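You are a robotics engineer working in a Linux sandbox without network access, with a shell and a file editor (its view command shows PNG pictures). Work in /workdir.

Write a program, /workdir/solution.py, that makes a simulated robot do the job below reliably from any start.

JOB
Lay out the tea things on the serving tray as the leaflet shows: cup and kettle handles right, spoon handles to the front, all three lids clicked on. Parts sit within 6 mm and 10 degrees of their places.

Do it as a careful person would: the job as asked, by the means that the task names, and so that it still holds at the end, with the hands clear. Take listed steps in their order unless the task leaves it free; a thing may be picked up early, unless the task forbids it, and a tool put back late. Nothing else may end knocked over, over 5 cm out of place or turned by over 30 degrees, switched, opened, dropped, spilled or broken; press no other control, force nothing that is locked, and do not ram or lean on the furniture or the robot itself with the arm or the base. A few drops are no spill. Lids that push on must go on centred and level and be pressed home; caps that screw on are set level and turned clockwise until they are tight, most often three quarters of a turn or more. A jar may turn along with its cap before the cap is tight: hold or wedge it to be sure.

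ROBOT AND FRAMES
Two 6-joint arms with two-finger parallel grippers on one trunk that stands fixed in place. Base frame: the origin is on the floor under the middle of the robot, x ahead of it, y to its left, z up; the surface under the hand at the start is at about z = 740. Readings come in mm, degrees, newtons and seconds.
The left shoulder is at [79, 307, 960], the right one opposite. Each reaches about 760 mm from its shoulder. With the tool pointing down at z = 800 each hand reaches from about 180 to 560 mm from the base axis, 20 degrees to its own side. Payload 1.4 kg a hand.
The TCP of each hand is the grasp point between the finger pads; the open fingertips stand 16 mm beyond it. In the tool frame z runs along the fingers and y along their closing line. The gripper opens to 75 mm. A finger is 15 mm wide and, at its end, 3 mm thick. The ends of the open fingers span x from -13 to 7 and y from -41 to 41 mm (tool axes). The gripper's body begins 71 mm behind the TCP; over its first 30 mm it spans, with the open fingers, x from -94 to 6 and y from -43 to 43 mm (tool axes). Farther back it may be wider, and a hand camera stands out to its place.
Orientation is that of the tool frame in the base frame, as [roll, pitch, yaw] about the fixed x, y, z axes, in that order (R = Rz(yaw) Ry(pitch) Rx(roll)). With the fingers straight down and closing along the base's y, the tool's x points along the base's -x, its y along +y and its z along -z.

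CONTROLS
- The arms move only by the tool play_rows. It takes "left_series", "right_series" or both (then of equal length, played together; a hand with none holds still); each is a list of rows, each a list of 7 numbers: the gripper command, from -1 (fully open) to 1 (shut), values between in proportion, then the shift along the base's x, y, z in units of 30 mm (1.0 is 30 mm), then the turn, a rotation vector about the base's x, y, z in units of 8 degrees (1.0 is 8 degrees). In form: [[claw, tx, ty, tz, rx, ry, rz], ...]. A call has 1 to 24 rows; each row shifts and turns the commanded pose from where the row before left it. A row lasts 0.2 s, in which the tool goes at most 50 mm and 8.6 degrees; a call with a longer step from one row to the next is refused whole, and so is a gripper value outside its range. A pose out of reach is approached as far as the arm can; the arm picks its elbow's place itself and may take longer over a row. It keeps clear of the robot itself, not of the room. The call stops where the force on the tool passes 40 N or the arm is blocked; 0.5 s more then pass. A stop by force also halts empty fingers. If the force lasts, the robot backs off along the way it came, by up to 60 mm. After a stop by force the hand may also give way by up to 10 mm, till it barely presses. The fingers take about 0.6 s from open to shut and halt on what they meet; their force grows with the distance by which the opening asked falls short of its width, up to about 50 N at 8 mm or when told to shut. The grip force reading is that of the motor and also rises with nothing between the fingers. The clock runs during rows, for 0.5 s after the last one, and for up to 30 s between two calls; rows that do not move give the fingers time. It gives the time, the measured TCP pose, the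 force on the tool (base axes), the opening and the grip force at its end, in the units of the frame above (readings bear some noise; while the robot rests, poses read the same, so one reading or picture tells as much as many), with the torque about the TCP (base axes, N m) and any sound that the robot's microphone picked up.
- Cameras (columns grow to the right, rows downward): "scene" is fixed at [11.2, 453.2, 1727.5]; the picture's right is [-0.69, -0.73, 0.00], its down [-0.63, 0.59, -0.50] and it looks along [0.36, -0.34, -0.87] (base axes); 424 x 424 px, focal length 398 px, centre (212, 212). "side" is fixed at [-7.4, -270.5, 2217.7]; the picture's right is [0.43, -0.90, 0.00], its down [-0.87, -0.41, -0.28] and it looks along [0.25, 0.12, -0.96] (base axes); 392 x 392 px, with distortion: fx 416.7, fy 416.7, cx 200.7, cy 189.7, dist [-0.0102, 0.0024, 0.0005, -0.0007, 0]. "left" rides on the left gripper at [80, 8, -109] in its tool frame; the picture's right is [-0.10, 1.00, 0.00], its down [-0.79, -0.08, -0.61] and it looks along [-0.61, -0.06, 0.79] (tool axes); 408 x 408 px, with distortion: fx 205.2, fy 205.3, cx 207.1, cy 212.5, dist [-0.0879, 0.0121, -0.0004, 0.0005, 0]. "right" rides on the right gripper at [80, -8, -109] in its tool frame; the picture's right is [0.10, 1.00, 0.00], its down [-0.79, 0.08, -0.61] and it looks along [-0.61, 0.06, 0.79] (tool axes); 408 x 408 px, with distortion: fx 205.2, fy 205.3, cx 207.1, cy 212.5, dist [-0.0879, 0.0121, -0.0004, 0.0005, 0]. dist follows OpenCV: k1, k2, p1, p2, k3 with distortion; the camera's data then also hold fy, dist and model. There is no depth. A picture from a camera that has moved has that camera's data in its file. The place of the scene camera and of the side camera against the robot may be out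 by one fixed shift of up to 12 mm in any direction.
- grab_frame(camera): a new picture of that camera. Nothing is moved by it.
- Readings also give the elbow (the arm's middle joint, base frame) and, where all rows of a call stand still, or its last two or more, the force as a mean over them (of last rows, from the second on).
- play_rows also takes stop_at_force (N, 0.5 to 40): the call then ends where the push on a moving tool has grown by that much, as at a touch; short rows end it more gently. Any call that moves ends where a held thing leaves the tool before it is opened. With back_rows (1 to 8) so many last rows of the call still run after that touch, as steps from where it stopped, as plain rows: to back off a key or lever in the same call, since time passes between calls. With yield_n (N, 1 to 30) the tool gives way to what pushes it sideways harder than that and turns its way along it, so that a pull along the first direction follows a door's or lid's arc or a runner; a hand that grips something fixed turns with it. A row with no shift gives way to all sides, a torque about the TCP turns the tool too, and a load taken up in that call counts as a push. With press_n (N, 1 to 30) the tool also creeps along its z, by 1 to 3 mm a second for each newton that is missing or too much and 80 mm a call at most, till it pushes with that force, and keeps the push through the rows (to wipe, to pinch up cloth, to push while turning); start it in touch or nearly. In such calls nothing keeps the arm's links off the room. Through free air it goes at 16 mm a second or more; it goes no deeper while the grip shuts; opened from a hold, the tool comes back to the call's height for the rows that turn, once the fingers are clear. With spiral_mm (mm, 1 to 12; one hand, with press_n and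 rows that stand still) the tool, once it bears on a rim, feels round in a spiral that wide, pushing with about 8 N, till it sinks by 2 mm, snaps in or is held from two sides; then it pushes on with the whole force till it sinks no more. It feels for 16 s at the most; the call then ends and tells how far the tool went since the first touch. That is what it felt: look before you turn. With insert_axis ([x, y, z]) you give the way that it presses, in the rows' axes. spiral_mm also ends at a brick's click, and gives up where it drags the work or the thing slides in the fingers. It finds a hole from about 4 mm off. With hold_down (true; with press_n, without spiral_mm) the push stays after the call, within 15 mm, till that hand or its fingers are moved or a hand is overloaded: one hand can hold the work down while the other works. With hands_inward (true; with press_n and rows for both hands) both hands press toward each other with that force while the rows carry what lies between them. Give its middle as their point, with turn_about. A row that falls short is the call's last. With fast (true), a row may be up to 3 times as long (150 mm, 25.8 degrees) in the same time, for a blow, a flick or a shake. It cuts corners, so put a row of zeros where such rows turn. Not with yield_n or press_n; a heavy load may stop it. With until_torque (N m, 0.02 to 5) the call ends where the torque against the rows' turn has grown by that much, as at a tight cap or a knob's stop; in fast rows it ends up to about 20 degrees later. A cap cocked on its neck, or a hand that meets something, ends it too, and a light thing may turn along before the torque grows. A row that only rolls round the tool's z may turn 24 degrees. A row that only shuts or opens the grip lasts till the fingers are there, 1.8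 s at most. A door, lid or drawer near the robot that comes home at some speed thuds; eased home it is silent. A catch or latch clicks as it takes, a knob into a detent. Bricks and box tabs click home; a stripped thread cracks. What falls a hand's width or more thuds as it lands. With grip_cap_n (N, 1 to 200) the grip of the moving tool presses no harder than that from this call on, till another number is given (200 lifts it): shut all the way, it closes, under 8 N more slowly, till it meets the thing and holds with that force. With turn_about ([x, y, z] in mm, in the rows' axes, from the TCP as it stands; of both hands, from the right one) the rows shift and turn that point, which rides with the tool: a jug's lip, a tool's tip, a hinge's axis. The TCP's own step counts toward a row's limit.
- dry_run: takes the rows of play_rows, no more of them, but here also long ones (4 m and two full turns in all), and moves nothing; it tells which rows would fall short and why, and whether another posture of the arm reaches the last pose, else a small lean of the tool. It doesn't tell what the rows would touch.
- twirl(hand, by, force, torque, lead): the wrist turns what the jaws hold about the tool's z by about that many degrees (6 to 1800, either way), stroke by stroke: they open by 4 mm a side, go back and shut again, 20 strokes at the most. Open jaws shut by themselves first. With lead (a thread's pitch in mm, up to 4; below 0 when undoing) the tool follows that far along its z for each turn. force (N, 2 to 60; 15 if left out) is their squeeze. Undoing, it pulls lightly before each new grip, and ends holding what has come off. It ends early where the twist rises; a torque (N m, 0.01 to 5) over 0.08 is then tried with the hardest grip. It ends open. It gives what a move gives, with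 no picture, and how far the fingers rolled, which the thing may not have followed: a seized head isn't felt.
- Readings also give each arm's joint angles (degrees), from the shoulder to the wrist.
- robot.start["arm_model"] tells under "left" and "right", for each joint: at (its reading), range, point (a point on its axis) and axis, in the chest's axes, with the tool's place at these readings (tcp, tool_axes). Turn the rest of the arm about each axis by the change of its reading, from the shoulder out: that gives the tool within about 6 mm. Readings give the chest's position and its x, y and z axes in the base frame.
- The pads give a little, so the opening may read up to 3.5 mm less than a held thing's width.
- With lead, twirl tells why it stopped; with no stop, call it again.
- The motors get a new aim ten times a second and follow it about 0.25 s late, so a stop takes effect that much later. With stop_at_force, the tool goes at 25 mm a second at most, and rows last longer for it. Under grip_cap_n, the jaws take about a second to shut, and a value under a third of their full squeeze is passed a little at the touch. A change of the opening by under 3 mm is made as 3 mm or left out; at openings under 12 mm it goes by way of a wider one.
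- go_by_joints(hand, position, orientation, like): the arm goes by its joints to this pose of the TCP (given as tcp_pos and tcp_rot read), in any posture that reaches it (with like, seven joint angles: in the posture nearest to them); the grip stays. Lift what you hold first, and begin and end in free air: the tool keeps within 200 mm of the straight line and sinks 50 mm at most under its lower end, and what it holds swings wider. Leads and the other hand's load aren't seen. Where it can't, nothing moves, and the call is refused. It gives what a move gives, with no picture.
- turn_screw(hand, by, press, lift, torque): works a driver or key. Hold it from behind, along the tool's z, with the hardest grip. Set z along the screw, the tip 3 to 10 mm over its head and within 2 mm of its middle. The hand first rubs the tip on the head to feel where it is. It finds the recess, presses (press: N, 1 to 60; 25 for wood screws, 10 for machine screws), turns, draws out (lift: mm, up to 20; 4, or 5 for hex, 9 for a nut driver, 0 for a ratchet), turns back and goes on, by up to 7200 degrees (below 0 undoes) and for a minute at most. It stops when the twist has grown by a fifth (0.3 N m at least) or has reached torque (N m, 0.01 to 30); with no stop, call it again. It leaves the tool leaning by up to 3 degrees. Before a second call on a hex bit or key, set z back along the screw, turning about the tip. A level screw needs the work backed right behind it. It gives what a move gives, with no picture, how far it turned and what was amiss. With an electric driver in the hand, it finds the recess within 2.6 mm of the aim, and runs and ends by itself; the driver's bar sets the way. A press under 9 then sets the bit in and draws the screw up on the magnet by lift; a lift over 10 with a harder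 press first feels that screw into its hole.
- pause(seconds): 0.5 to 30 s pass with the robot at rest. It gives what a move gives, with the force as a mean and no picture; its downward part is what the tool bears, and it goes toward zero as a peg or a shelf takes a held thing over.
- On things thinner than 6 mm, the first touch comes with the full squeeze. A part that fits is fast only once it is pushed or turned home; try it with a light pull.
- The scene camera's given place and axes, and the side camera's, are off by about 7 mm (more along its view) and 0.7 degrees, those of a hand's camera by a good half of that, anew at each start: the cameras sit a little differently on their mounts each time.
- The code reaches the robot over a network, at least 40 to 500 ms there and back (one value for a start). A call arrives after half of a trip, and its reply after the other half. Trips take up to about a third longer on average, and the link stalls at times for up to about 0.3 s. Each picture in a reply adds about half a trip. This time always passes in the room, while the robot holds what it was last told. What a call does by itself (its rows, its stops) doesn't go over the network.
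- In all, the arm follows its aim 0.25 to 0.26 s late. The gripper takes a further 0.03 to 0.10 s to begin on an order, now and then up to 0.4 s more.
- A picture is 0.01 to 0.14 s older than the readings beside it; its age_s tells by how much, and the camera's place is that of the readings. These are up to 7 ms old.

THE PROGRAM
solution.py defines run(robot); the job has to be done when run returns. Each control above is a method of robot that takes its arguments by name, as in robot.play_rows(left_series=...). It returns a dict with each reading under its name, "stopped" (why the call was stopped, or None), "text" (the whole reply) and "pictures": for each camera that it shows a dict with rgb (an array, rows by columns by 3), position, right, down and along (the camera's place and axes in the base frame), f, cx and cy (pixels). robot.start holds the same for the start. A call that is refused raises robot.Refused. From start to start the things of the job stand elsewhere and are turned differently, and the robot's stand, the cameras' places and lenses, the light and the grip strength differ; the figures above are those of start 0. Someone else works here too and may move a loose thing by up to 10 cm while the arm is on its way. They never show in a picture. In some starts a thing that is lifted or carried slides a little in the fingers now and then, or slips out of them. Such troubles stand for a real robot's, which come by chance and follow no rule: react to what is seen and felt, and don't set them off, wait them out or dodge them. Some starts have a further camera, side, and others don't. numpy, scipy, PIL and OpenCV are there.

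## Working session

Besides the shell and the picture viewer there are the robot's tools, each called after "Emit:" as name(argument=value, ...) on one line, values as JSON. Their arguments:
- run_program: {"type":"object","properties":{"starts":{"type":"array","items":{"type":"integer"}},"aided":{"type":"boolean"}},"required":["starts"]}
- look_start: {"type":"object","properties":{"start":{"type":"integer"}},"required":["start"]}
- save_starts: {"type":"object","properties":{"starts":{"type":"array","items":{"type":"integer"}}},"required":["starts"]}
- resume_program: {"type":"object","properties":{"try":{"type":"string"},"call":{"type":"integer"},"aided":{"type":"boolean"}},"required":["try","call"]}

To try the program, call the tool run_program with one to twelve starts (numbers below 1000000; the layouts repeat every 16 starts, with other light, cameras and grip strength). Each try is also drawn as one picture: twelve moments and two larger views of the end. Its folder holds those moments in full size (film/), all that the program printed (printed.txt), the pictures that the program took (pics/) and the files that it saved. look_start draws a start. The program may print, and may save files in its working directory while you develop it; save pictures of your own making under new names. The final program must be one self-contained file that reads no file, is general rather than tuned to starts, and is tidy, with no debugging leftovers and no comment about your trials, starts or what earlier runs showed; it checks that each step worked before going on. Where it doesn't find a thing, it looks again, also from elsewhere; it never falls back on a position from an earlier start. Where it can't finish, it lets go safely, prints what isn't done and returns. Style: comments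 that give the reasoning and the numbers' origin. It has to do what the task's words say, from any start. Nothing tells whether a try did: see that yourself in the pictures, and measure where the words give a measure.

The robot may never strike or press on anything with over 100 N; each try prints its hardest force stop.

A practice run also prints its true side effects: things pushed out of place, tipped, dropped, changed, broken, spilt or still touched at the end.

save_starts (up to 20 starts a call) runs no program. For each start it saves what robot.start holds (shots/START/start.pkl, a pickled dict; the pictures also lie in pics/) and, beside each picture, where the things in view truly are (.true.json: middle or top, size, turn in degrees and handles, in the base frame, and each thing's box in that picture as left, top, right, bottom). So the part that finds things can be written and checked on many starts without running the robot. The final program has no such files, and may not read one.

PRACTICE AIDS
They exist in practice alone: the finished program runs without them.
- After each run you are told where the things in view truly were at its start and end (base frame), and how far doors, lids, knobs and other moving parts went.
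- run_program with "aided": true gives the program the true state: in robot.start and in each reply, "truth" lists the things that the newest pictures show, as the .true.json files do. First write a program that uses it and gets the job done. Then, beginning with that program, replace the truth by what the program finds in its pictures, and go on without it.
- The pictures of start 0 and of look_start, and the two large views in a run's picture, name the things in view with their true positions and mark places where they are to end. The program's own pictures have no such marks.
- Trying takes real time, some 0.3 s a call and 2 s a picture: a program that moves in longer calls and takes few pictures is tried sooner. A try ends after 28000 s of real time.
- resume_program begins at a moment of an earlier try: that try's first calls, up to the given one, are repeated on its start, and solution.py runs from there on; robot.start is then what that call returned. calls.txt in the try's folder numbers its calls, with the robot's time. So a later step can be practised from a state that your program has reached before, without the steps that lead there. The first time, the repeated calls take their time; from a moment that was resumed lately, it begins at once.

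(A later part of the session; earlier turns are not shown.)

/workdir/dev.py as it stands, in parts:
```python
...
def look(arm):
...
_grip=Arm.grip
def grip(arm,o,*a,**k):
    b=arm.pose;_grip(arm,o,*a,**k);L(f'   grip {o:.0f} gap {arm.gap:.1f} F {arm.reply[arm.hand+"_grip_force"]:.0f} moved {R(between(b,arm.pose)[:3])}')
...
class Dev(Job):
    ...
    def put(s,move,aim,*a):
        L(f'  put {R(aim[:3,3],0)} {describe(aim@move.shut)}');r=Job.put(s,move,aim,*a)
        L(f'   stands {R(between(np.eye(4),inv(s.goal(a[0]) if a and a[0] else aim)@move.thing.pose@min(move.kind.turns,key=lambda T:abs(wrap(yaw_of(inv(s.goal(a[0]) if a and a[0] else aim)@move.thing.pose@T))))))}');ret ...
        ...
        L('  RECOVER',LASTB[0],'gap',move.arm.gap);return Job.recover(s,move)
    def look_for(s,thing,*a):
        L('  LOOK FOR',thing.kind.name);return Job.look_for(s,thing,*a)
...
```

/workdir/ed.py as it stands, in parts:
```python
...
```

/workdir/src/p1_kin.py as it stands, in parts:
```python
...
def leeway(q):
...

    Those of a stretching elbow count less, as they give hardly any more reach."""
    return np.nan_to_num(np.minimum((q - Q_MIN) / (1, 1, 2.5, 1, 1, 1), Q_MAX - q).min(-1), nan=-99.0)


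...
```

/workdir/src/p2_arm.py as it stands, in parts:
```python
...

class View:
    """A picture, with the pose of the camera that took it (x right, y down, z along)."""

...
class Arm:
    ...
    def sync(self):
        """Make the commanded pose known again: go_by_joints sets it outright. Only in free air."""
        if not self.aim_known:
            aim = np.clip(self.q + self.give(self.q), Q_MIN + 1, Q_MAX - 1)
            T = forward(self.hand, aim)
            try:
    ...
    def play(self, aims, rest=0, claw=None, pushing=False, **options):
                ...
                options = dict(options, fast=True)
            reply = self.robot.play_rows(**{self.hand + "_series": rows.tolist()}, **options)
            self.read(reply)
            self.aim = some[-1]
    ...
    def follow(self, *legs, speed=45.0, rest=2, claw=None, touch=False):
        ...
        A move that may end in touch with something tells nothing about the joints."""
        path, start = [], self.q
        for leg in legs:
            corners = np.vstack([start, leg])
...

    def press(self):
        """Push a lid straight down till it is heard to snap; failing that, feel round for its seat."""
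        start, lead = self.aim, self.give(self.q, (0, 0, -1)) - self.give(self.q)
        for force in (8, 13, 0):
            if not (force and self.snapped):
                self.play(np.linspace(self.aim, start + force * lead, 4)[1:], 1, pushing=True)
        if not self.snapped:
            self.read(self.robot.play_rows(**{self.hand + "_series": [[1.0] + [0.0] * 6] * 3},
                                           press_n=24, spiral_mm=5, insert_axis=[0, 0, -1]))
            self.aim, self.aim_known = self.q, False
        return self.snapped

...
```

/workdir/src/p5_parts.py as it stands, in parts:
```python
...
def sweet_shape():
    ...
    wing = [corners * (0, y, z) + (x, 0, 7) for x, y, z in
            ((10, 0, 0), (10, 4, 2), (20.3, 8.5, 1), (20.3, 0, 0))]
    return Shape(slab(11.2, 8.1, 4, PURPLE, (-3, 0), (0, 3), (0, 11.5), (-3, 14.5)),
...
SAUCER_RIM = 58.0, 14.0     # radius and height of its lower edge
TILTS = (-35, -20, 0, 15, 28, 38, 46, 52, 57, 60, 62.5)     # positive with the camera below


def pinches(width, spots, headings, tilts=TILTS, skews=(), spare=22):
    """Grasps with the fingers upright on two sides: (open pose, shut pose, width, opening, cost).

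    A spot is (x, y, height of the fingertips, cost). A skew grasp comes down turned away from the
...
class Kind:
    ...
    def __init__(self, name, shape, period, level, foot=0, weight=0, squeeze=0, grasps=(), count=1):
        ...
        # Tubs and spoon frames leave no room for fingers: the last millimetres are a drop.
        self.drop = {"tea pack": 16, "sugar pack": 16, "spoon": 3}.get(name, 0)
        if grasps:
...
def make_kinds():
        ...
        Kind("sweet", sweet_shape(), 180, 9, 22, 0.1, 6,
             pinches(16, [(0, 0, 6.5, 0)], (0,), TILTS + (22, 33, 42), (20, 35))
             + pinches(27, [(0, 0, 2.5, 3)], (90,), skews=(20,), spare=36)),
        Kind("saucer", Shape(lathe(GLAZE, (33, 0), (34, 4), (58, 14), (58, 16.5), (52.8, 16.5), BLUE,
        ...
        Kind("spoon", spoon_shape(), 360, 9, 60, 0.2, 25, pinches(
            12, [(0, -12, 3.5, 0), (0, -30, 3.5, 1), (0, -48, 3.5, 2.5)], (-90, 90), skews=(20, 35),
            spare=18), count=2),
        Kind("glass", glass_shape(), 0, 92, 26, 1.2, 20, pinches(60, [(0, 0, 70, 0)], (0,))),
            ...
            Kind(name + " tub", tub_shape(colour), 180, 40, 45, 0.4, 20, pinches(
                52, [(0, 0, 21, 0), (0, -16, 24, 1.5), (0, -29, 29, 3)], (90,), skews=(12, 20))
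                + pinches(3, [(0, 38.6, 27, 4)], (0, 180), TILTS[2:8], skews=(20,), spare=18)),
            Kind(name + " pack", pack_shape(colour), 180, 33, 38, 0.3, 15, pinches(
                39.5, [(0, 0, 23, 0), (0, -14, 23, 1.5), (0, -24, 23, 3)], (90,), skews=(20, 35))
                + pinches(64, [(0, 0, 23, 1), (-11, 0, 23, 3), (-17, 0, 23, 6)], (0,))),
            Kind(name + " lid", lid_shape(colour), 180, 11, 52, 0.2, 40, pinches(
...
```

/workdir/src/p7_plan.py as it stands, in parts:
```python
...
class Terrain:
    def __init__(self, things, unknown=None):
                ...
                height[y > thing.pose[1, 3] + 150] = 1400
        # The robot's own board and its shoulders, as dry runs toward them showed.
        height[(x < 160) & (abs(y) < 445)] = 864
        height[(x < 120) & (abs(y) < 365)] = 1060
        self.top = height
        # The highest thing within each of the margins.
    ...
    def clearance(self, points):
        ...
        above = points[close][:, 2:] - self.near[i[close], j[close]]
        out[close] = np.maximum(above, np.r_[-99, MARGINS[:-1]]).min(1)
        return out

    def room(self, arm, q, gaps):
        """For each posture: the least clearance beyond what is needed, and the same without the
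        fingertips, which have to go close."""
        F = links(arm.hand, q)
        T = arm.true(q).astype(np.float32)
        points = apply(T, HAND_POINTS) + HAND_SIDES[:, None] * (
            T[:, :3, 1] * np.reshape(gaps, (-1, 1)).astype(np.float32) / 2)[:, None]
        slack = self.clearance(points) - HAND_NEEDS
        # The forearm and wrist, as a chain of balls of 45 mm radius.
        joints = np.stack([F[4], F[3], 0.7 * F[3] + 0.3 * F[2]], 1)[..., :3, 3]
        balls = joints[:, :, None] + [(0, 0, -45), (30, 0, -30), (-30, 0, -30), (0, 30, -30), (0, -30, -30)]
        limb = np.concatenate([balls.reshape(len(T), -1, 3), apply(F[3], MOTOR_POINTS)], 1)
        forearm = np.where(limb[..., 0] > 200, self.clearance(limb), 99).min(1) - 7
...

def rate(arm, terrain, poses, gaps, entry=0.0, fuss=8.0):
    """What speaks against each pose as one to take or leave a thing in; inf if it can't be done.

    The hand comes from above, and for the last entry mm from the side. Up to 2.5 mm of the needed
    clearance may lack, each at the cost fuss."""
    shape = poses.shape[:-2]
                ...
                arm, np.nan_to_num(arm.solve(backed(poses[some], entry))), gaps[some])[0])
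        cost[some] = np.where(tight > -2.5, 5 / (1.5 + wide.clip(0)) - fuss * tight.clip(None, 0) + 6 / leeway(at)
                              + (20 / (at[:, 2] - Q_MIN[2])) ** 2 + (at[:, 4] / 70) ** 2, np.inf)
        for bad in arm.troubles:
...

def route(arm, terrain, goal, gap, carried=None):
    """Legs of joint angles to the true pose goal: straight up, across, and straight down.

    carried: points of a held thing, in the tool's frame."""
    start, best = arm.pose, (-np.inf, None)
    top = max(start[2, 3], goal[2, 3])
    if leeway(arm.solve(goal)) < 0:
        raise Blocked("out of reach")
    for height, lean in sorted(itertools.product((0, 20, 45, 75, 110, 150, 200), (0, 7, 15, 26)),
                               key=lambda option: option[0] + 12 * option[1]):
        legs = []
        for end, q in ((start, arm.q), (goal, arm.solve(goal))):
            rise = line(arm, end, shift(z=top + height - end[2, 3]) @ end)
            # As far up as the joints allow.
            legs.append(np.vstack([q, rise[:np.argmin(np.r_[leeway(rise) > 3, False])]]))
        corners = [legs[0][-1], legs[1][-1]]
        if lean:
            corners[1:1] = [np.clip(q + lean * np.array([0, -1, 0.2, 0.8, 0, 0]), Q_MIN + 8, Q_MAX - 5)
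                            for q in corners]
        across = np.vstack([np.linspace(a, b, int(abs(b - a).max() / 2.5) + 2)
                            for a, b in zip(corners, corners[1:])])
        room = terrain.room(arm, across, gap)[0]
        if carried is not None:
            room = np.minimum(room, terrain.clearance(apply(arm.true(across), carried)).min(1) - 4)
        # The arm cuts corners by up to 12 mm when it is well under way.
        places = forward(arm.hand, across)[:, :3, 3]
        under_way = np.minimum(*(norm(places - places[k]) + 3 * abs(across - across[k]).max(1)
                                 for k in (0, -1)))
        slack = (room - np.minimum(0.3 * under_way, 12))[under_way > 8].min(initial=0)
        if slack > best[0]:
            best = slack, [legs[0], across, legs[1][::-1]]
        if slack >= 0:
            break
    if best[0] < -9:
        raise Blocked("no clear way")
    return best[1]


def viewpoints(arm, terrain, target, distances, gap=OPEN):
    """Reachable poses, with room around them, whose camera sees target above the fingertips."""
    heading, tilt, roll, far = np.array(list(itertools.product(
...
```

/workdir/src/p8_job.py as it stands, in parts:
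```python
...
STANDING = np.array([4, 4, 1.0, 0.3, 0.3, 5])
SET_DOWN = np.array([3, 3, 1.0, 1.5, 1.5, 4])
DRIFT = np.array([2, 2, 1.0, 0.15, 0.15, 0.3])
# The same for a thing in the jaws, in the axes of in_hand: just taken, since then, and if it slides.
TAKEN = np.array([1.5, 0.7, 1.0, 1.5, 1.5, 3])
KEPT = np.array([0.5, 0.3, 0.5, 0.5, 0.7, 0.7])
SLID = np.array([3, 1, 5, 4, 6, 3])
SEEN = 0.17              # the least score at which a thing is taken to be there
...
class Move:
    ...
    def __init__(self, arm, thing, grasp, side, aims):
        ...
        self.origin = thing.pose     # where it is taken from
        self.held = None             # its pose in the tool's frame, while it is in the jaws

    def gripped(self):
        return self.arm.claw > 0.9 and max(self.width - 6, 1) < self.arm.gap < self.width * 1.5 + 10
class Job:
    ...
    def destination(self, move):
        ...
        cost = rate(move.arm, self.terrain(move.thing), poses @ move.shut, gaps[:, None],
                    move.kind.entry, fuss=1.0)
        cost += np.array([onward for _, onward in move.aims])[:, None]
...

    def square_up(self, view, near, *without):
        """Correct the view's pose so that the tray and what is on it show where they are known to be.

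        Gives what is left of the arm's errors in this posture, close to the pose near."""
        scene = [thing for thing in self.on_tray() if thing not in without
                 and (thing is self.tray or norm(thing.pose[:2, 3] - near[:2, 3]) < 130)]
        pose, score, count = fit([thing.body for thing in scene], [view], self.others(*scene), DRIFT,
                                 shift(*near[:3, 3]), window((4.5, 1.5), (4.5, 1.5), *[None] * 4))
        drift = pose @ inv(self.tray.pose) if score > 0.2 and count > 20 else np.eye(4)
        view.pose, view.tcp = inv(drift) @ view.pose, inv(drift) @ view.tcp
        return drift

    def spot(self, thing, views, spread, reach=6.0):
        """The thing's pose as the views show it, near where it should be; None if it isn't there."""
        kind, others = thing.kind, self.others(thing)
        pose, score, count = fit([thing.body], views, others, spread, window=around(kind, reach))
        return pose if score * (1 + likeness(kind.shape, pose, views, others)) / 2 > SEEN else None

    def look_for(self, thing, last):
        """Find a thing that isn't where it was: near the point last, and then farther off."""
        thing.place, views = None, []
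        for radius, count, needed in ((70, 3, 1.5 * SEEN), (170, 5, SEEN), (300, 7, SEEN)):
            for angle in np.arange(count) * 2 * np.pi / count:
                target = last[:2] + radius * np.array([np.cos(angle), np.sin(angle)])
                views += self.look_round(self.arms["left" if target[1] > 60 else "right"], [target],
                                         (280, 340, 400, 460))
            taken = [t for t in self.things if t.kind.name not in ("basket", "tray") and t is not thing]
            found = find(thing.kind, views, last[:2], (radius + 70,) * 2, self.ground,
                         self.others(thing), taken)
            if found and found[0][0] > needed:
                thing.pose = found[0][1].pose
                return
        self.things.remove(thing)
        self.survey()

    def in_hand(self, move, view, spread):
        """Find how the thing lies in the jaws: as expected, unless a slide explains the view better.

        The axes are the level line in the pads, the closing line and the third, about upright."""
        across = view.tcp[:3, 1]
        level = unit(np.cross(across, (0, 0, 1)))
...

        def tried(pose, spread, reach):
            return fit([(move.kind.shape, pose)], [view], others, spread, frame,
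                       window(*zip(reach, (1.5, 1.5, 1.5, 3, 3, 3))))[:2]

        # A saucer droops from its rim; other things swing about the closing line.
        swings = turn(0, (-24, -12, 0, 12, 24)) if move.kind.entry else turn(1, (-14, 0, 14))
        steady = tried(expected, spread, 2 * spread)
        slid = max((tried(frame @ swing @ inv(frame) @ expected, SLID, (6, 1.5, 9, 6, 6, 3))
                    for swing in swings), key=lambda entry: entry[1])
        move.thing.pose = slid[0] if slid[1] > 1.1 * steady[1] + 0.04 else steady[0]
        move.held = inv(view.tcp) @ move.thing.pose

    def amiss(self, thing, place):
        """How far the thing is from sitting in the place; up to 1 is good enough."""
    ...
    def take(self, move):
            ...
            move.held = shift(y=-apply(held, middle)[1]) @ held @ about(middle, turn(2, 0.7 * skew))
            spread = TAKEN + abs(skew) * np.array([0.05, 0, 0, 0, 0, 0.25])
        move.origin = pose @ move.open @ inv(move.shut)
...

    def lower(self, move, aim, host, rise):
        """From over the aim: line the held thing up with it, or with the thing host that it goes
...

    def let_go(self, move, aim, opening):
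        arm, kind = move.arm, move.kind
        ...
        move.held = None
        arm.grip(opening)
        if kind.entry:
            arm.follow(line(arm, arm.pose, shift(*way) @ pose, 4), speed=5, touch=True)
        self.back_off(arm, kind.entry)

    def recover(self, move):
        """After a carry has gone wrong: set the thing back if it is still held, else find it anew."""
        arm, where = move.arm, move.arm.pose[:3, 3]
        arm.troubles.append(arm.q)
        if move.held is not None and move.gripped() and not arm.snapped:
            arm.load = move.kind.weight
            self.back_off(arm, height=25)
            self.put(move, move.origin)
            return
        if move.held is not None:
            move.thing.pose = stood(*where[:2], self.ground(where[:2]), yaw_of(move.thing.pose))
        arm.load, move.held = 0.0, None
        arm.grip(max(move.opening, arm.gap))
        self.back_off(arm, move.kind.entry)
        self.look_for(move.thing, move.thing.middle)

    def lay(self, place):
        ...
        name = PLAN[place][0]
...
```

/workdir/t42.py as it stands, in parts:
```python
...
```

```bash
cd /workdir && cp -r src src_bak_a && python3 - <<'E'
from ed import *
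sub('p2',
('''class View:
    """A picture''','''def off_robot(points):
    """How far points are from the robot's own board and shoulders, as dry runs toward them showed."""
    x, y, z = points[..., 0], abs(points[..., 1]), points[..., 2]
    board = norm(np.maximum(np.stack([x - 152, y - 435, z - 857], -1), 0))
    return np.minimum(board, np.maximum(np.hypot(x - 60, y - 300) - 50, z - 1060))


class View:
    """A picture'''),
('''            aim = np.clip(self.q + self.give(self.q), Q_MIN + 1, Q_MAX - 1)
''','''            aim = np.clip(self.commands(self.q, 0)[0], Q_MIN + 1, Q_MAX - 1)
'''),
('''        """Make the commanded pose known again: go_by_joints sets it outright. Only in free air."""''',
'''        """Make the commanded pose known again: go_by_joints sets it outright, where the arm is."""'''),
('''            reply = self.robot.play_rows(**{self.hand + "_series": rows.tolist()}, **options)
''','''            series = {self.hand + "_series": rows.tolist()}
            # Near itself the robot cuts a command short without a word, so it is asked first.
            close = off_robot(apply(poses, np.concatenate(hand_solids(OPEN)).reshape(-1, 3))).min() < 25
            if close and "would meet" in self.robot.dry_run(**series)["text"]:
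                raise Blocked("the robot is in its own way")
            reply = self.robot.play_rows(**series, **options)
'''),
('''        path, start = [], self.q
''','''        self.sync()
        path, start = [], self.q
'''))
cut('p2','    def press(self):','    def grip(','''    def press(self):
        """Push a lid straight down, ever harder, till it is heard to snap; then ease off."""
        start, lead = self.aim, self.give(self.q, (0, 0, -1)) - self.give(self.q)
        # The robot takes itself for blocked when it is 110 mm short of its command.
        for force in np.minimum((8, 13, 18), 90 / norm(jacobian(self.hand, self.q)[:3] @ lead)):
            if not self.snapped:
                self.play(np.linspace(self.aim, start + force * lead, 4)[1:], 1, pushing=True)
        self.play(np.linspace(self.aim, start, 4)[1:], 1, pushing=True)
        return self.snapped

''')
sub('p7',
('''        # The robot's own board and its shoulders, as dry runs toward them showed.
        height[(x < 160) & (abs(y) < 445)] = 864
        height[(x < 120) & (abs(y) < 365)] = 1060
''',''),
('''        out[close] = np.maximum(above, np.r_[-99, MARGINS[:-1]]).min(1)
        return out
''','''        out[close] = np.maximum(above, np.r_[-99, MARGINS[:-1]]).min(1)
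        close = points[..., 0] < 185
        out[close] = np.minimum(out[close], off_robot(points[close]) - 4)
        return out
'''),
('''        F = links(arm.hand, q)
        T = arm.true(q).astype(np.float32)
        points = apply(T, HAND_POINTS) + HAND_SIDES[:, None] * (
            T[:, :3, 1] * np.reshape(gaps, (-1, 1)).astype(np.float32) / 2)[:, None]
        slack = self.clearance(points) - HAND_NEEDS
''','''        def hand(T, some=slice(None)):
            return apply(T, HAND_POINTS) + HAND_SIDES[:, None] * (T[:, :3, 1] * half[some])[:, None]

        F, half = links(arm.hand, q), np.broadcast_to(gaps, len(q))[:, None] / 2
        points = hand(arm.true(q))
        slack = self.clearance(points) - HAND_NEEDS
        # The robot keeps its hand 10 mm off itself, going by its readings.
        close = points[..., 0].min(1) < 215
        slack[close] = np.minimum(slack[close], off_robot(hand(F[6][close], close)) - 15)
'''),
('balls.reshape(len(T), -1, 3)','balls.reshape(len(q), -1, 3)'))
cut('p7','def route(','def viewpoints(','''def route(arm, terrain, goal, gap, carried=None):
    """Legs of joint angles to the true pose goal: up, across, and down.

    carried: points of a held thing, in the tool's frame."""
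    def room(q):
        hand = terrain.room(arm, q, gap)[0]
        return hand if carried is None else np.minimum(
            hand, terrain.clearance(apply(arm.true(q), carried)).min(1) - 4)

    def climb(end, q, out):
        """Up from an end of the route as far as the joints allow, but first out from the robot."""
        corner = shift(out, 0, out / 2) @ end
        way = np.vstack([line(arm, end, corner, 8), line(arm, corner, shift(z=top + 200 - end[2, 3]) @ corner, 12)])
        return np.vstack([q, way[:np.argmin(np.r_[leeway(way) > 3, False])]])

    def merit(way):
        return min(room(way[min(2, len(way) - 1):][:12]).min(), 14) + min(len(way), 10)

    start, best = arm.pose, (-np.inf, None)
    top = max(start[2, 3], goal[2, 3])
    if leeway(arm.solve(goal)) < 0:
        raise Blocked("out of reach")
    climbs = []
    for end, q in ((start, arm.q), (goal, arm.solve(goal))):
        ways = [climb(end, q, out) for out in (0, 15, 30)]
        climbs.append(ways[np.argmax([merit(way) - 2.5 * k for k, way in enumerate(ways)])])
    for height, lean in sorted(itertools.product((0, 20, 45, 75, 110, 150, 200), (0, 7, 15, 26)),
                               key=lambda option: option[0] + 12 * option[1]):
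        legs = [way[:np.argmin(np.r_[arm.true(way)[:, 2, 3] < top + height - 3, False]) + 1] for way in climbs]
        corners = [legs[0][-1], legs[1][-1]]
        if lean:
            corners[1:1] = [np.clip(q + lean * np.array([0, -1, 0.2, 0.8, 0, 0]), Q_MIN + 8, Q_MAX - 5)
                            for q in corners]
        across = np.vstack([np.linspace(a, b, int(abs(b - a).max() / 2.5) + 2)
                            for a, b in zip(corners, corners[1:])])
        # The arm cuts corners by up to 12 mm when it is well under way.
        places = forward(arm.hand, across)[:, :3, 3]
        under_way = np.minimum(*(norm(places - places[k]) + 3 * abs(across - across[k]).max(1)
                                 for k in (0, -1)))
        slack = (room(across) - np.minimum(0.3 * under_way, 12))[under_way > 8].min(initial=0)
        if slack > best[0]:
            best = slack, [legs[0], across, legs[1][::-1]]
        if slack >= 0:
            break
    if best[0] < -9:
        raise Blocked("no clear way")
    return best[1]


''')
sub('p5',('{"tea pack": 16, "sugar pack": 16, "spoon": 3}','{"tea pack": 19, "sugar pack": 19, "spoon": 3}'),
 ('(20.3, 8.5, 1), (20.3, 0, 0)','(19.6, 8.5, 1), (19.6, 0, 0)'))
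E
grep -h "tray d=" runs/027_start*/log.txt | sed 's/.*s=//' | awk '{print $1, substr($2,3)}' | python3 -c "
import sys,numpy as np
A=np.loadtxt(sys.stdin);print(np.percentile(A,[0,2,5,10,25,50,90],axis=0).round(2).tolist())"; (time OMP_NUM_THREADS=1 python3 t41.py saucer,glass,cup,coaster,spoon 3 14 10 6) 2>&1 | grep -v "^$\|user\|sys"
```

```text
[[0.0, 0.0], [0.0, 0.0], [0.0, 0.0], [0.0, 0.0], [0.0, 0.0], [0.08, 50.5], [0.54, 479.5]]
3 Rsaucer 15l45|Lsaucer 7r47|coaster 1r0|Lspoon 3l-20|Rspoon 9l46>[230,-264]r0|glass 1l0|Lcup 2r28|Rcup 2r28 13s
14 Rsaucer 14r56>[530,167]l47|Lsaucer 11r54|coaster 3r0|Lspoon 5l-20|Rspoon 7l28>[302,185]l0|glass 1l0|Lcup 3r-20|Rcup 2r0 11s
10 Rsaucer 12l50|Lsaucer 7r47|coaster 2r-20|Lspoon 3r0|Rspoon 16r46s>[482,151]l0|glass 2l28|Lcup 2r-20|Rcup 1r0 11s
6 Rsaucer 4r50|Lsaucer 4r56|coaster 1r0|sweet NONE!!|Lspoon 14r38s>[290,-253]r0|Rspoon 15r38s>[290,-253]r0|glass 1l0|Lcup 2r28|Rcup 1r0 8s
real	0m47.476s
```

```bash
cd /workdir && for r in 0 1 2 3; do awk '/FAILED/{exit} {print}' runs/027_start$r/log.txt | grep "tray d=" | sed 's/.*s=//' | awk '{printf "%s/%s ",substr($1,2),substr($2,3)}' | cut -c1-420; echo; done; OMP_NUM_THREADS=1 python3 t42.py 6:sweet | cut -c1-170
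```

```text
.47/151 .47/147 .44/177 .57/268 .55/290 .59/340 .58/371 .47/192 .51/143 .48/502 .47/520 .47/340 .49/373 .48/671 .50/740 .53/423 .52/423 .00/0 .00/0 .46/482 .47/525 .53/575 .54/494 .42/260 .44/240 .42/265 .48/273 .38/193 .41/124 .35/235 .35/266 .59/207 .57/211 .58/211 .55/192 .60/209 

.52/148 .49/171 .46/275 .45/302 .61/330 .62/371 .51/196 .53/115 .52/527 .57/547 .50/644 .53/670 .47/401 .50/408 .54/477 .55/485 .46/542 .45/496 .47/280 .43/247 .00/0 .00/0 .40/327 .39/211 .46/33 .45/71 .37/68 .35/77 

.50/167 .54/191 .60/291 .58/297 .60/342 .60/364 .46/128 .48/92 .51/517 .52/508 .54/639 .42/668 .35/464 .44/422 .39/369 .43/333 .44/372 .41/380 .37/432 .43/558 .42/465 .00/0 .00/0 .37/555 .37/441 .00/0 .00/0 .00/0 .00/0 .34/490 .38/440 .00/0 .00/0 .00/0 .00/0 .00/0 .00/0 .00/0 .00/0 

.47/137 .51/162 .58/271 .56/295 .60/337 .57/366 .42/163 .45/135 .47/313 .54/360 .48/485 .53/570 

6:sweet [611.  53.] 61 
 PICK r: reach 23/23/150
    f31 tilt 60 at [610, 44, 759] room -23.0 hand -23.0 pt [96, -10, -114] w [598, -103, 732] q [24, 80, -50, -75, -48, -37]
    f36 tilt 63 at [610, 44, 758] room -29.9 hand -29.9 pt [96, -10, -114] w [598, -102, 726] q [24, 79, -46, -80, -49, -36]
  l: reach 27/26/150
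    f28 tilt 57 at [610, 61, 759] room -5.1 hand -5.1 pt [103, 21, -122] w [614, 221, 739] q [-13, 78, -50, -53, 50, 56]
    f59 tilt 38 at [604, 54, 758] room -7.6 hand -7.6 pt [90, -21, -107] w [466, 54, 787] q [-26, 65, -29, -70, -13, -15] 
 PUT r: reach 76/76/150
    f1 tilt -20 at [367, -104, 771] room 0.6 hand 0.6 pt [-12, 0, 16] w [354, -98, 752] q [45, 52, -6, -33, 14, -43]
    f2 tilt 0 at [367, -106, 768] room 0.6 hand 0.6 pt [-7, 1, 16] w [353, -99, 752] q [39, 39, 13, -53, 0, -50]
  l: reach 69/69/150
    f9 tilt 38 at [367, -96, 768] room 0.7 hand 0.6 pt [6, 0, 16] w [379, -102, 752] q [-47, 47, 3, -77, 23, 36]
    f10 tilt 38 at [367, -96, 768] room 0.7 hand 0.6 pt [6, 0, 16] w [379, -102, 752] q [-47, 47, 3, -77, 23, 36]
```

```bash
cd /workdir && cat > t54.py <<'E'
from lib import *
job=job_from('027_start3','tea pack');th=[t for t in job.things if t.kind.name=='tea pack'][0];k=th.kind;arm=job.arms['right']
print(th.pose[:3,3].round(),yaw_of(th.pose).round(),arm.errors.round(1))
for back in (0,3,6,9,12,16,20,30):
    P=shift(-back)@th.pose;c=rate(arm,job.terrain(th),P@k.opens,k.openings[:,None]);i=np.unravel_index(c.argmin(),c.shape)
    print(back,np.isfinite(c).sum(),c.min().round(1),describe(P@k.opens[i]),k.widths[i[0]],k.skew[i[0]],arm.solve(P@k.opens[i]).round())
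print(why(job,th,th.pose,k.opens,k.openings,3))
d=load('027_start3');print([(t['name'],t['centre'],t['yaw']) for l in d['log'] for t in l['truth'] or [] if 'bag' in t['name']][:1])
for n in range(16):
    T=pickle.load(open(f'v/things{n}.pkl','rb'));o=[(round(min(norm(P[:2,3]-BASE[h][:2]) for h in HANDS)),a) for a,P in T if a not in('leaflet','basket','tray')];print(n,sorted(o)[-2:],end='; ')
E
OMP_NUM_THREADS=1 python3 t54.py
```

```text
[ 793. -348.  740.] 7.0 [ 0.1 -0.1  0.1 -3.1 -0.  -0.5 -2.3  0.5  5.4 -0.3 -0.1 -0.2 -0.9  0.8
  0.2 -0.2 -0.8]
0 0 inf tilt -35 at [793, -346, 783] 39.5 False [nan nan nan nan nan nan]
3 0 inf tilt -35 at [790, -346, 783] 39.5 False [nan nan nan nan nan nan]
6 0 inf tilt -35 at [787, -346, 783] 39.5 False [nan nan nan nan nan nan]
9 1 7.8 tilt 57 at [759, -351, 776] 64.0 False [ -6.  82. -55. -80. -11.  -7.]
12 1 5.9 tilt 57 at [756, -351, 776] 64.0 False [ -7.  80. -52. -82. -11.  -7.]
16 2 4.9 tilt 57 at [752, -351, 776] 64.0 False [ -7.  78. -48. -84. -11.  -7.]
20 2 4.4 tilt 57 at [748, -351, 776] 64.0 False [ -7.  77. -45. -85. -11.  -7.]
30 5 2.6 tilt 52 at [738, -351, 777] 64.0 False [ -6.  77. -49. -76. -11.  -8.]
r: reach 1/1/300
    f149 tilt 63 at [768, -351, 775] room -4.4 hand -4.4 pt [103, 21, -122] w [611, -349, 740] q [-7, 81, -50, -91, -12, -6]
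  l: reach 0/0/300 best q [nan, nan, nan, nan, nan, nan] tilt -35 at [793, -346, 783]
[('tea bag pack', [778.0, -351.0, 757.0], 6.0)]
0 [(664, 'tea pack'), (667, 'stand')]; 1 [(690, 'stand'), (695, 'sugar pack')]; 2 [(674, 'stand'), (687, 'sugar pack')]; 3 [(670, 'sugar pack'), (733, 'tea pack')]; 4 [(604, 'stand'), (621, 'sugar pack')]; 5 [(624, 'sugar pack'), (636, 'stand')]; 6 [(634, 'stand'), (649, 'sugar pack')]; 7 [(703, 'stand'), (757, 'sugar tub')]; 8 [(616, 'tea pack'), (720, 'stand')]; 9 [(615, 'stand'), (633, 'spoon')]; 10 [(673, 'sugar tub'), (689, 'stand')]; 11 [(629, 'stand'), (642, 'tea tub')]; 12 [(669, 'stand'), (725, 'tea pack')]; 13 [(602, 'spoon'), (659, 'stand')]; 14 [(562, 'stand'), (568, 'spoon')]; 15 [(639, 'tea pack'), (674, 'stand')]; 
```

```bash
cd /workdir && python3 - <<'E'
from ed import *
sub('p1',('(1, 1, 2.5, 1, 1, 1)','(1, 1, 1.5, 1, 1, 1)'))
sub('p5',('TILTS = (-35, -20, 0, 15, 28, 38, 46, 52, 57, 60, 62.5) ','TILTS = (-35, -20, 0, 15, 28, 38, 46, 52, 57, 60, 62.5) '),
('''pinches(16, [(0, 0, 6.5, 0)], (0,), TILTS + (22, 33, 42), (20, 35))
             + pinches(27, [(0, 0, 2.5, 3)], (90,), skews=(20,), spare=36)),''','''pinches(16, [(0, 0, 6.5, 0)], (0,), FINE_TILTS, (20, 35))
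             + pinches(27, [(0, 0, 2.5, 3)], (90,), FINE_TILTS, (20,), spare=36)),'''),
('''(-90, 90), skews=(20, 35),
            spare=18), count=2),''','''(-90, 90), FINE_TILTS, (20, 35),
            spare=18), count=2),'''),
('''

def pinches(''','''FINE_TILTS = TILTS + (22, 33, 42)      # for what lies in the narrow strip behind the tray


def pinches('''),
('[(0, 0, 23, 1), (-11, 0, 23, 3), (-17, 0, 23, 6)]','[(0, 0, 23, 1), (-11, 0, 23, 3), (-17, 0, 25, 6), (-22, 0, 26, 12)]'),
('[(0, 0, 23, 0), (0, -14, 23, 1.5), (0, -24, 23, 3)]','[(0, 0, 23, 0), (0, -14, 23, 1.5), (0, -24, 23, 3), (0, -32, 26, 9)]'))
E
sed -n '/^TILTS/,/^def pinches/p' src/p5_parts.py
cat > t55.py <<'E'
from lib import *
# how far can each thing be pushed outward (from its nearest shoulder) before no pick is left
for n in map(int,sys.argv[1:]):
    job,d,V=offline_job(n);job.things=[Thing(job.kinds[a],P) for a,P in pickle.load(open(f'v/things{n}.pkl','rb'))];job.tray=job.things[0];job.surveyed=True;out=[]
    for place,(name,host,foot,mouth) in PLAN.items():
        th=[t for t in job.things if t.kind.name==name and not t.place][0];k=th.kind;ter=job.terrain(th)
        u=unit(min((th.pose[:3,3]-BASE[h])*(1,1,0) for h in HANDS).copy()) if 0 else unit(sorted([(th.pose[:3,3]-BASE[h])*(1,1,0) for h in HANDS],key=norm)[0])
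        c=[min(rate(a,ter,shift(*u*s)@th.pose@k.opens,k.openings[:,None],k.entry).min() for a in job.arms.values()) for s in (-8,0,8,16)]
        if max(c)>14: out.append(f'{place} {np.round(c).tolist()}'.replace('.0',''))
        th.pose=job.goal(place);th.place=place
    print(n,' | '.join(out))
E
export OMP_NUM_THREADS=1; python3 t55.py 0 1 2 3 4 5 6 7 > v/o1 & python3 t55.py 8 9 10 11 12 13 14 15 > v/o2; wait; cat v/o1 v/o2
```

```text
TILTS = (-35, -20, 0, 15, 28, 38, 46, 52, 57, 60, 62.5)     # positive with the camera below
FINE_TILTS = TILTS + (22, 33, 42)      # for what lies in the narrow strip behind the tray


def pinches(width, spots, headings, tilts=TILTS, skews=(), spare=22):
0 
1 
2 right spoon [1, 1, 2, inf]
3 tea pack [3, 8, 9, 24]
4 
5 left spoon [1, 1, 5, inf]
6 
7 sugar [3, 5, inf, inf] | left spoon [1, 1, inf, inf]
8 right spoon [1, 1, 15, inf]
9 right spoon [1, 2, inf, inf]
10 left spoon [1, 1, 1, inf]
11 
12 sweet [1, 1, 1, inf]
13 right spoon [1, 1, 1, inf]
14 
15 
```

```bash
cd /workdir && OMP_NUM_THREADS=1 python3 t42.py 7:sugar | cut -c1-170 | head -5; python3 - <<'E'
from lib import *
d,V=survey_data(7);print([(t['centre'],t['yaw']) for t in d['truth'] if 'sugar tub' in t['name']] if 'truth' in d else d.keys())
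job,c,goal=job_at(7,'sugar');th=c[0];cost,m=job.choose(th,goal);print(cost,m.width,describe(th.pose@m.open),abs(m.open-m.shut).max()>0,m.arm.solve(th.pose@m.open).round())
E
```

```text
7:sugar [ 812. -213.] 103 
 PICK r: reach 3/3/290
    f112 tilt 62 at [775, -222, 781] room 1.7 hand 1.7 pt [103, 21, -122] w [619, -238, 746] q [5, 83, -55, -90, -7, -4]
    f113 tilt 62 at [775, -220, 781] room 1.7 hand 1.7 pt [103, 21, -122] w [619, -203, 746] q [8, 82, -54, -91, 6, 3]
  l: reach 0/0/290 best q [nan, nan, nan, nan, nan, nan] tilt -35 at [810, -213, 781] 
[([810.0, -211.0, 760.0], -76.0)]
17.803378813786487 52 tilt 62 at [775, -222, 781] False [  5.  83. -55. -90.  -7.  -4.]
```

```bash
cd /workdir && python3 - <<'E'
from ed import *
sub('p5',('(0, -29, 29, 3)], (90,), skews=(12, 20))','(0, -29, 29, 3), (0, -35, 31, 10)], (90,), skews=(12, 20))'),
 ('pinches(3, [(0, 38.6, 27, 4)], (0, 180), TILTS[2:8], skews=(20,), spare=18)),',
  'pinches(3, [(0, y, 27, 4) for y in (-38.6, 38.6)] + [(-13, y, 29, 7) for y in (-38.6, 38.6)],\n                          (0,), TILTS[2:10], skews=(20,), spare=18)),'))
sub('p7',('def rate(arm, terrain, poses, gaps, entry=0.0, fuss=8.0):','def rate(arm, terrain, poses, gaps, entry=0.0, lack=2.5):'),
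('''Up to 2.5 mm of the needed
    clearance may lack, each at the cost fuss."""''','''The fingertips may lack
    so many mm of their clearance, at a cost."""'''),
('''np.where(tight > -2.5, 5 / (1.5 + wide.clip(0)) - fuss * tight.clip(None, 0) + 6 / leeway(at)
                              + (20 / (at[:, 2] - Q_MIN[2])) ** 2 + (at[:, 4] / 70) ** 2, np.inf)''',
'''np.where((tight > -lack) & (wide > -2.5),
                              5 / (1.5 + wide.clip(0)) - 50 / lack ** 2 * tight.clip(None, 0) + 6 / leeway(at)
                              + (20 / (at[:, 2] - Q_MIN[2])) ** 2 + (at[:, 4] / 70) ** 2, np.inf)'''))
sub('p8',
('''SET_DOWN = np.array([3, 3, 1.0, 1.5, 1.5, 4])
DRIFT = np.array([2, 2, 1.0, 0.15, 0.15, 0.3])
''','''SET_DOWN = np.array([5, 5, 2.0, 2.5, 2.5, 6])
DRIFT = np.array([2, 2, 1.0, 0.15, 0.15, 0.3])
'''),
('SLID = np.array([3, 1, 5, 4, 6, 3])','SLID = np.array([5, 1, 5, 4, 6, 3])'),
('''        self.held = None             # its pose in the tool's frame, while it is in the jaws
''','''        self.held = None             # its pose in the tool's frame, while it is in the jaws
        self.target = thing.pose @ self.open     # where the hand is headed
'''),
('''                    move.kind.entry, fuss=1.0)''','''                    move.kind.entry, lack=6.0)'''))
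cut('p8','    def square_up(','    def look_for(','''    def square_up(self, view, near, *without):
        """Correct the view's pose so that the tray and what is on it show where they are known to be.

        Gives what is left of the arm's errors in this posture, close to the pose near."""
        scene = [thing for thing in self.on_tray() if thing not in without
                 and (thing is self.tray or norm(thing.pose[:2, 3] - near[:2, 3]) < 130)]

        def tried(spread, reach, step, turns):
            return fit([thing.body for thing in scene], [view], self.others(*scene), spread,
                       shift(*near[:3, 3]), window((reach, step), (reach, step), None, None, None, turns))

        pose, score, count = tried(DRIFT, 4.5, 1.5, None)
        if count > 60 and score < 0.4:
            # A good fit finds 0.35 to 0.6 of the edges. The tray may have been pushed.
            pushed, better, _ = tried(DRIFT * (6, 6, 1, 1, 1, 7), 26, 2, (4, 1))
            if better > max(score + 0.08, 0.3):
                push = stood(*pushed[:2, 3], TABLE, yaw_of(pushed)) @ inv(self.tray.pose)
                for thing in self.on_tray():
                    thing.pose = push @ thing.pose
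                pose, score = pushed, better
        drift = pose @ inv(self.tray.pose) if score > 0.2 and count > 20 else np.eye(4)
        view.pose, view.tcp = inv(drift) @ view.pose, inv(drift) @ view.tcp
        return drift

    def spot(self, thing, views, spread, reach=6.0, window=None):
        """The thing's pose as the views show it, near where it should be; None if it isn't there."""
        kind, others = thing.kind, self.others(thing)
        pose, score, _ = fit([thing.body], views, others, spread,
                             window=around(kind, reach) if window is None else window)
        return pose if score * (1 + likeness(kind.shape, pose, views, others)) / 2 > SEEN else None

    def second_view(self, arm, thing, first):
        """One view can't tell higher from farther off: this one is from 35 degrees aside, if it can be."""
        middle = apply(thing.pose, (0, 0, thing.kind.level))
        poses, q, steep = viewpoints(arm, self.terrain(), middle, (190, 240, 300))
        sights = (poses @ arm.mount())[:, :3, 3] - middle
        apart = np.degrees(np.arccos(unit(sights) @ unit(first.eye - middle)))
        hidden = self.terrain(thing).clearance(middle + unit(sights)[:, None] * np.arange(50, 190, 15)[:, None]) < 20
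        merit = apart.clip(0, 35) / 35 + 1.5 * steep - hidden.mean(1) - norm(sights) / 400 - norm(q - arm.q) / 500
        for choice in np.argsort(-merit)[:3]:
            with suppress(Blocked):
                self.travel(arm, poses[choice], self.terrain())
                break
        return arm.look()

    def inspect(self, arm, thing, closely):
        """See how a thing stands that has been set down, be it askew on an edge."""
        views = [arm.look()]
        if closely:
            views.append(self.second_view(arm, thing, views[0]))
        for view in views:
            self.square_up(view, thing.pose, thing)
        turns = (12, 4) if thing.kind.period else None
        pose = self.spot(thing, views, SET_DOWN if closely else STANDING,
                         window=window((12, 1.5), (12, 1.5), (3, 3) if closely else None, None, None, turns))
        if pose is None:
            self.look_for(thing, thing.middle)
        else:
            thing.pose = pose

''')
cut('p8','''        def tried(pose, spread, reach):''','    def amiss(','''        def tried(pose, spread, reach):
            twists = window(*zip(reach, (1.5, 1.5, 1.5, 3, 3, 3)))
            return fit([(move.kind.shape, pose)], [view], others, spread, frame, twists[twists[:, 2] < 2])

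        # A saucer droops from its rim; other things swing about the closing line. Nothing slides up.
        swings = turn(0, (-24, -12, 0, 12, 24)) if move.kind.entry else turn(1, (-14, 0, 14))
        steady, score, count = tried(expected, spread, 2 * spread)
        slid, better, _ = max((tried(frame @ swing @ inv(frame) @ expected, SLID, (12, 1.5, 9, 6, 6, 3))
                               for swing in swings), key=lambda entry: entry[1])
        move.thing.pose = slid if better - 1.1 * score > max(0.04, 6 / max(count, 1)) else steady
        move.held = inv(view.tcp) @ move.thing.pose

''')
sub('p8',('''spread = TAKEN + abs(skew) * np.array([0.05, 0, 0, 0, 0, 0.25])''','''spread = TAKEN + abs(skew) * np.array([0.12, 0, 0, 0, 0, 0.25])'''))
cut('p8','    def lower(self','    def let_go(','''    def lower(self, move, host, aim, rise):
        """From over the aim, which is given in the frame of the thing host: line the held thing up
        with it, and lower it. Gives the aim as the arm has it, and how much too high the thing stays."""
        arm, kind, view = move.arm, move.kind, move.arm.look()
        self.in_hand(move, view, KEPT)
        drift = self.square_up(view, host.pose @ aim, move.thing)
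        if host is not self.tray:
            pose = self.spot(host, [view], SEATED)
            host.pose = host.pose if pose is None else pose
        aim = drift @ host.pose @ aim
        planned = aim @ move.shut
        if kind.entry:
            # Let go, a leaning saucer slides down the finger by some 4 mm.
            aim = shift(*-11 * (planned @ move.held)[:2, 2]) @ aim
        else:
            # Turn the hand so that the thing stands straight, however it has slid.
            planned = nudge([0, 0, 0, *between(planned @ move.held, aim)[3:] * (1, 1, bool(kind.period))]) @ planned
        pose = lowered(kind, aim, planned, move.held)
        # Aimed a little low, and without the lead that bears its weight, the thing is sure to come down.
        touches = aim[2, 3] < self.ground(aim[:2, 3]) + 3 or not kind.drop
        way = self.reach_for(arm, shift(z=-touches * 1.0) @ pose, rise + 4, move.held[:3, 3])
        arm.load *= not touches
        arm.follow(way, speed=7, rest=1, touch=True)
        return aim, arm.pose[2, 3] - pose[2, 3]

    def put(self, move, aim, place=None, aside=(0, 0)):
        """Set the held thing down at the pose aim, or so far aside, and see how it stands."""
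        arm, thing, kind = move.arm, move.thing, move.kind
        _, host, foot, mouth = PLAN[place] if place else (None, "tray", 0, 3)
        host, drop = self.at(host), kind.drop * bool(place)
        rise, lid = max(mouth - foot - drop, 0), bool(place) and place.endswith("lid")
        move.target = lowered(kind, aim, aim @ move.shut, move.held)
        self.travel(arm, shift(z=rise + 22) @ move.target, self.terrain(thing), arm.gap,
                    apply(move.held, kind.bulk))
        aim, tries = inv(host.pose) @ aim, 7 if lid else 4 if place else 1
        for k in range(tries):
            # What has landed on an edge is lifted, looked at again and tried 2 mm to one side.
            dither = (k > 1) * 2 * np.array([np.cos(2.4 * k), np.sin(2.4 * k)]) @ host.pose[:2, :2]
            reached, high = self.lower(move, host, shift(*dither + aside @ host.pose[:2, :2]) @ aim, rise)
            if (arm.press() if lid else high < 4.5 or kind.entry) or k == tries - 1:
                break
            arm.load = kind.weight
            self.back_off(arm, height=rise + 22 - high)
        thing.pose = shift(z=-drop) @ host.pose @ aim
        self.let_go(move, reached, loosened(move.width) if place else move.opening)
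        self.inspect(arm, thing, closely=bool(place))

''')
sub('p8',('''        arm.grip(opening)
        if kind.entry:''','''        arm.grip(opening)
        if arm.gap < opening - 4:
            # The fingers bear on something from inside, and would lift it.
            arm.grip(arm.gap - 1.5)
        if kind.entry:'''),
('''DRIFT = np.array(''','''SEATED = np.array([3, 3, 0.7, 0.5, 0.5, 4])
DRIFT = np.array('''))
cut('p8','    def recover(self',None,'''    def recover(self, move):
        """After a carry has gone wrong: set the thing down if it is still held, else find it anew."""
        arm, thing, where = move.arm, move.thing, move.arm.pose[:3, 3]
        arm.troubles.append(np.nan_to_num(arm.solve(move.target)))
        if move.held is not None and move.gripped() and not arm.snapped:
            arm.load = move.kind.weight
            self.back_off(arm, height=25)
            move.aims = [(move.origin, 0)] + [(pose, 1) for pose in self.stagings(move.kind, self.terrain(thing))]
            self.put(move, self.destination(move)[0])
            return
        if move.held is not None:
            thing.pose = stood(*where[:2], self.ground(where[:2]), yaw_of(thing.pose))
        arm.load, move.held = 0.0, None
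        arm.grip(max(move.opening, arm.gap))
        self.back_off(arm, move.kind.entry)
        self.look_for(thing, thing.middle)

    def next_move(self, place):
        """The best first carry for any thing that could go to the place; it looks again if there is none."""
        name = PLAN[place][0]
        for _ in range(2):
            things = [thing for thing in self.things if thing.kind.name == name and not thing.place]
            options = [self.choose(thing, self.goal(place)) for thing in things]
            cost, move = min(options, key=lambda option: option[0], default=(np.inf, None))
            if move:
                return move
            for thing in things:
                self.look_for(thing, thing.middle)
        raise Lost(f"the {name} is " + ("out of reach" if things else "not to be seen"))

    def lay(self, place):
        """Bring a thing to the place, carry by carry, until a picture shows that it sits there."""
        aside, last = np.zeros(2), None
        for attempt in range(12):
            with suppress(Blocked):
                if self.move:
                    self.recover(self.move)
                    self.move = None
                self.move = move = self.next_move(place)
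                final = False
                if self.take(move):
                    aim, final = self.destination(move)
                    # A miss is likely to come again only if the hand is turned as it was then.
                    aside = aside * (last is not None and norm(between(last, aim @ move.shut)[3:]) < 25)
                    self.put(move, aim, *((place, aside) if final else ()))
                self.move = None
                if final and self.sits(move, place, 1 + 0.03 * attempt):
                    move.thing.place = place
                    return
                if final:
                    miss = move.thing.pose[:2, 3] - self.goal(place)[:2, 3]
                    aside, last = aside - 0.5 * miss * (norm(miss) < 12), move.target
        raise Lost(f"the {PLAN[place][0]} won't sit")

    def sits(self, move, place, allowed):
        if place.endswith("lid"):
            return move.arm.snapped
        # A pack that lies in its tub is as well placed as it can be.
        return self.amiss(move.thing, place) < allowed * (1.6 if place.endswith("pack") else 1)
''')
sub('dev.py',("r=Job.put(s,move,aim,*a)","a and a[0] and norm(a[1])>0 and L('   aside',R(a[1]));r=Job.put(s,move,aim,*a)"))
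E
python3 mkdev.py; python3 - <<'E'
from lib import *
# sign check: lean direction of a hanging saucer
k=make_kinds()['saucer'];G=k.opens[0,0];h=hanging(G);P=G@h;print('hand at',G[:3,3].round(),'saucer z axis',P[:3,2].round(2))
E
```

```text
hand at [-52.  -3.  22.] saucer z axis [ 0.1  -0.    0.99]
```

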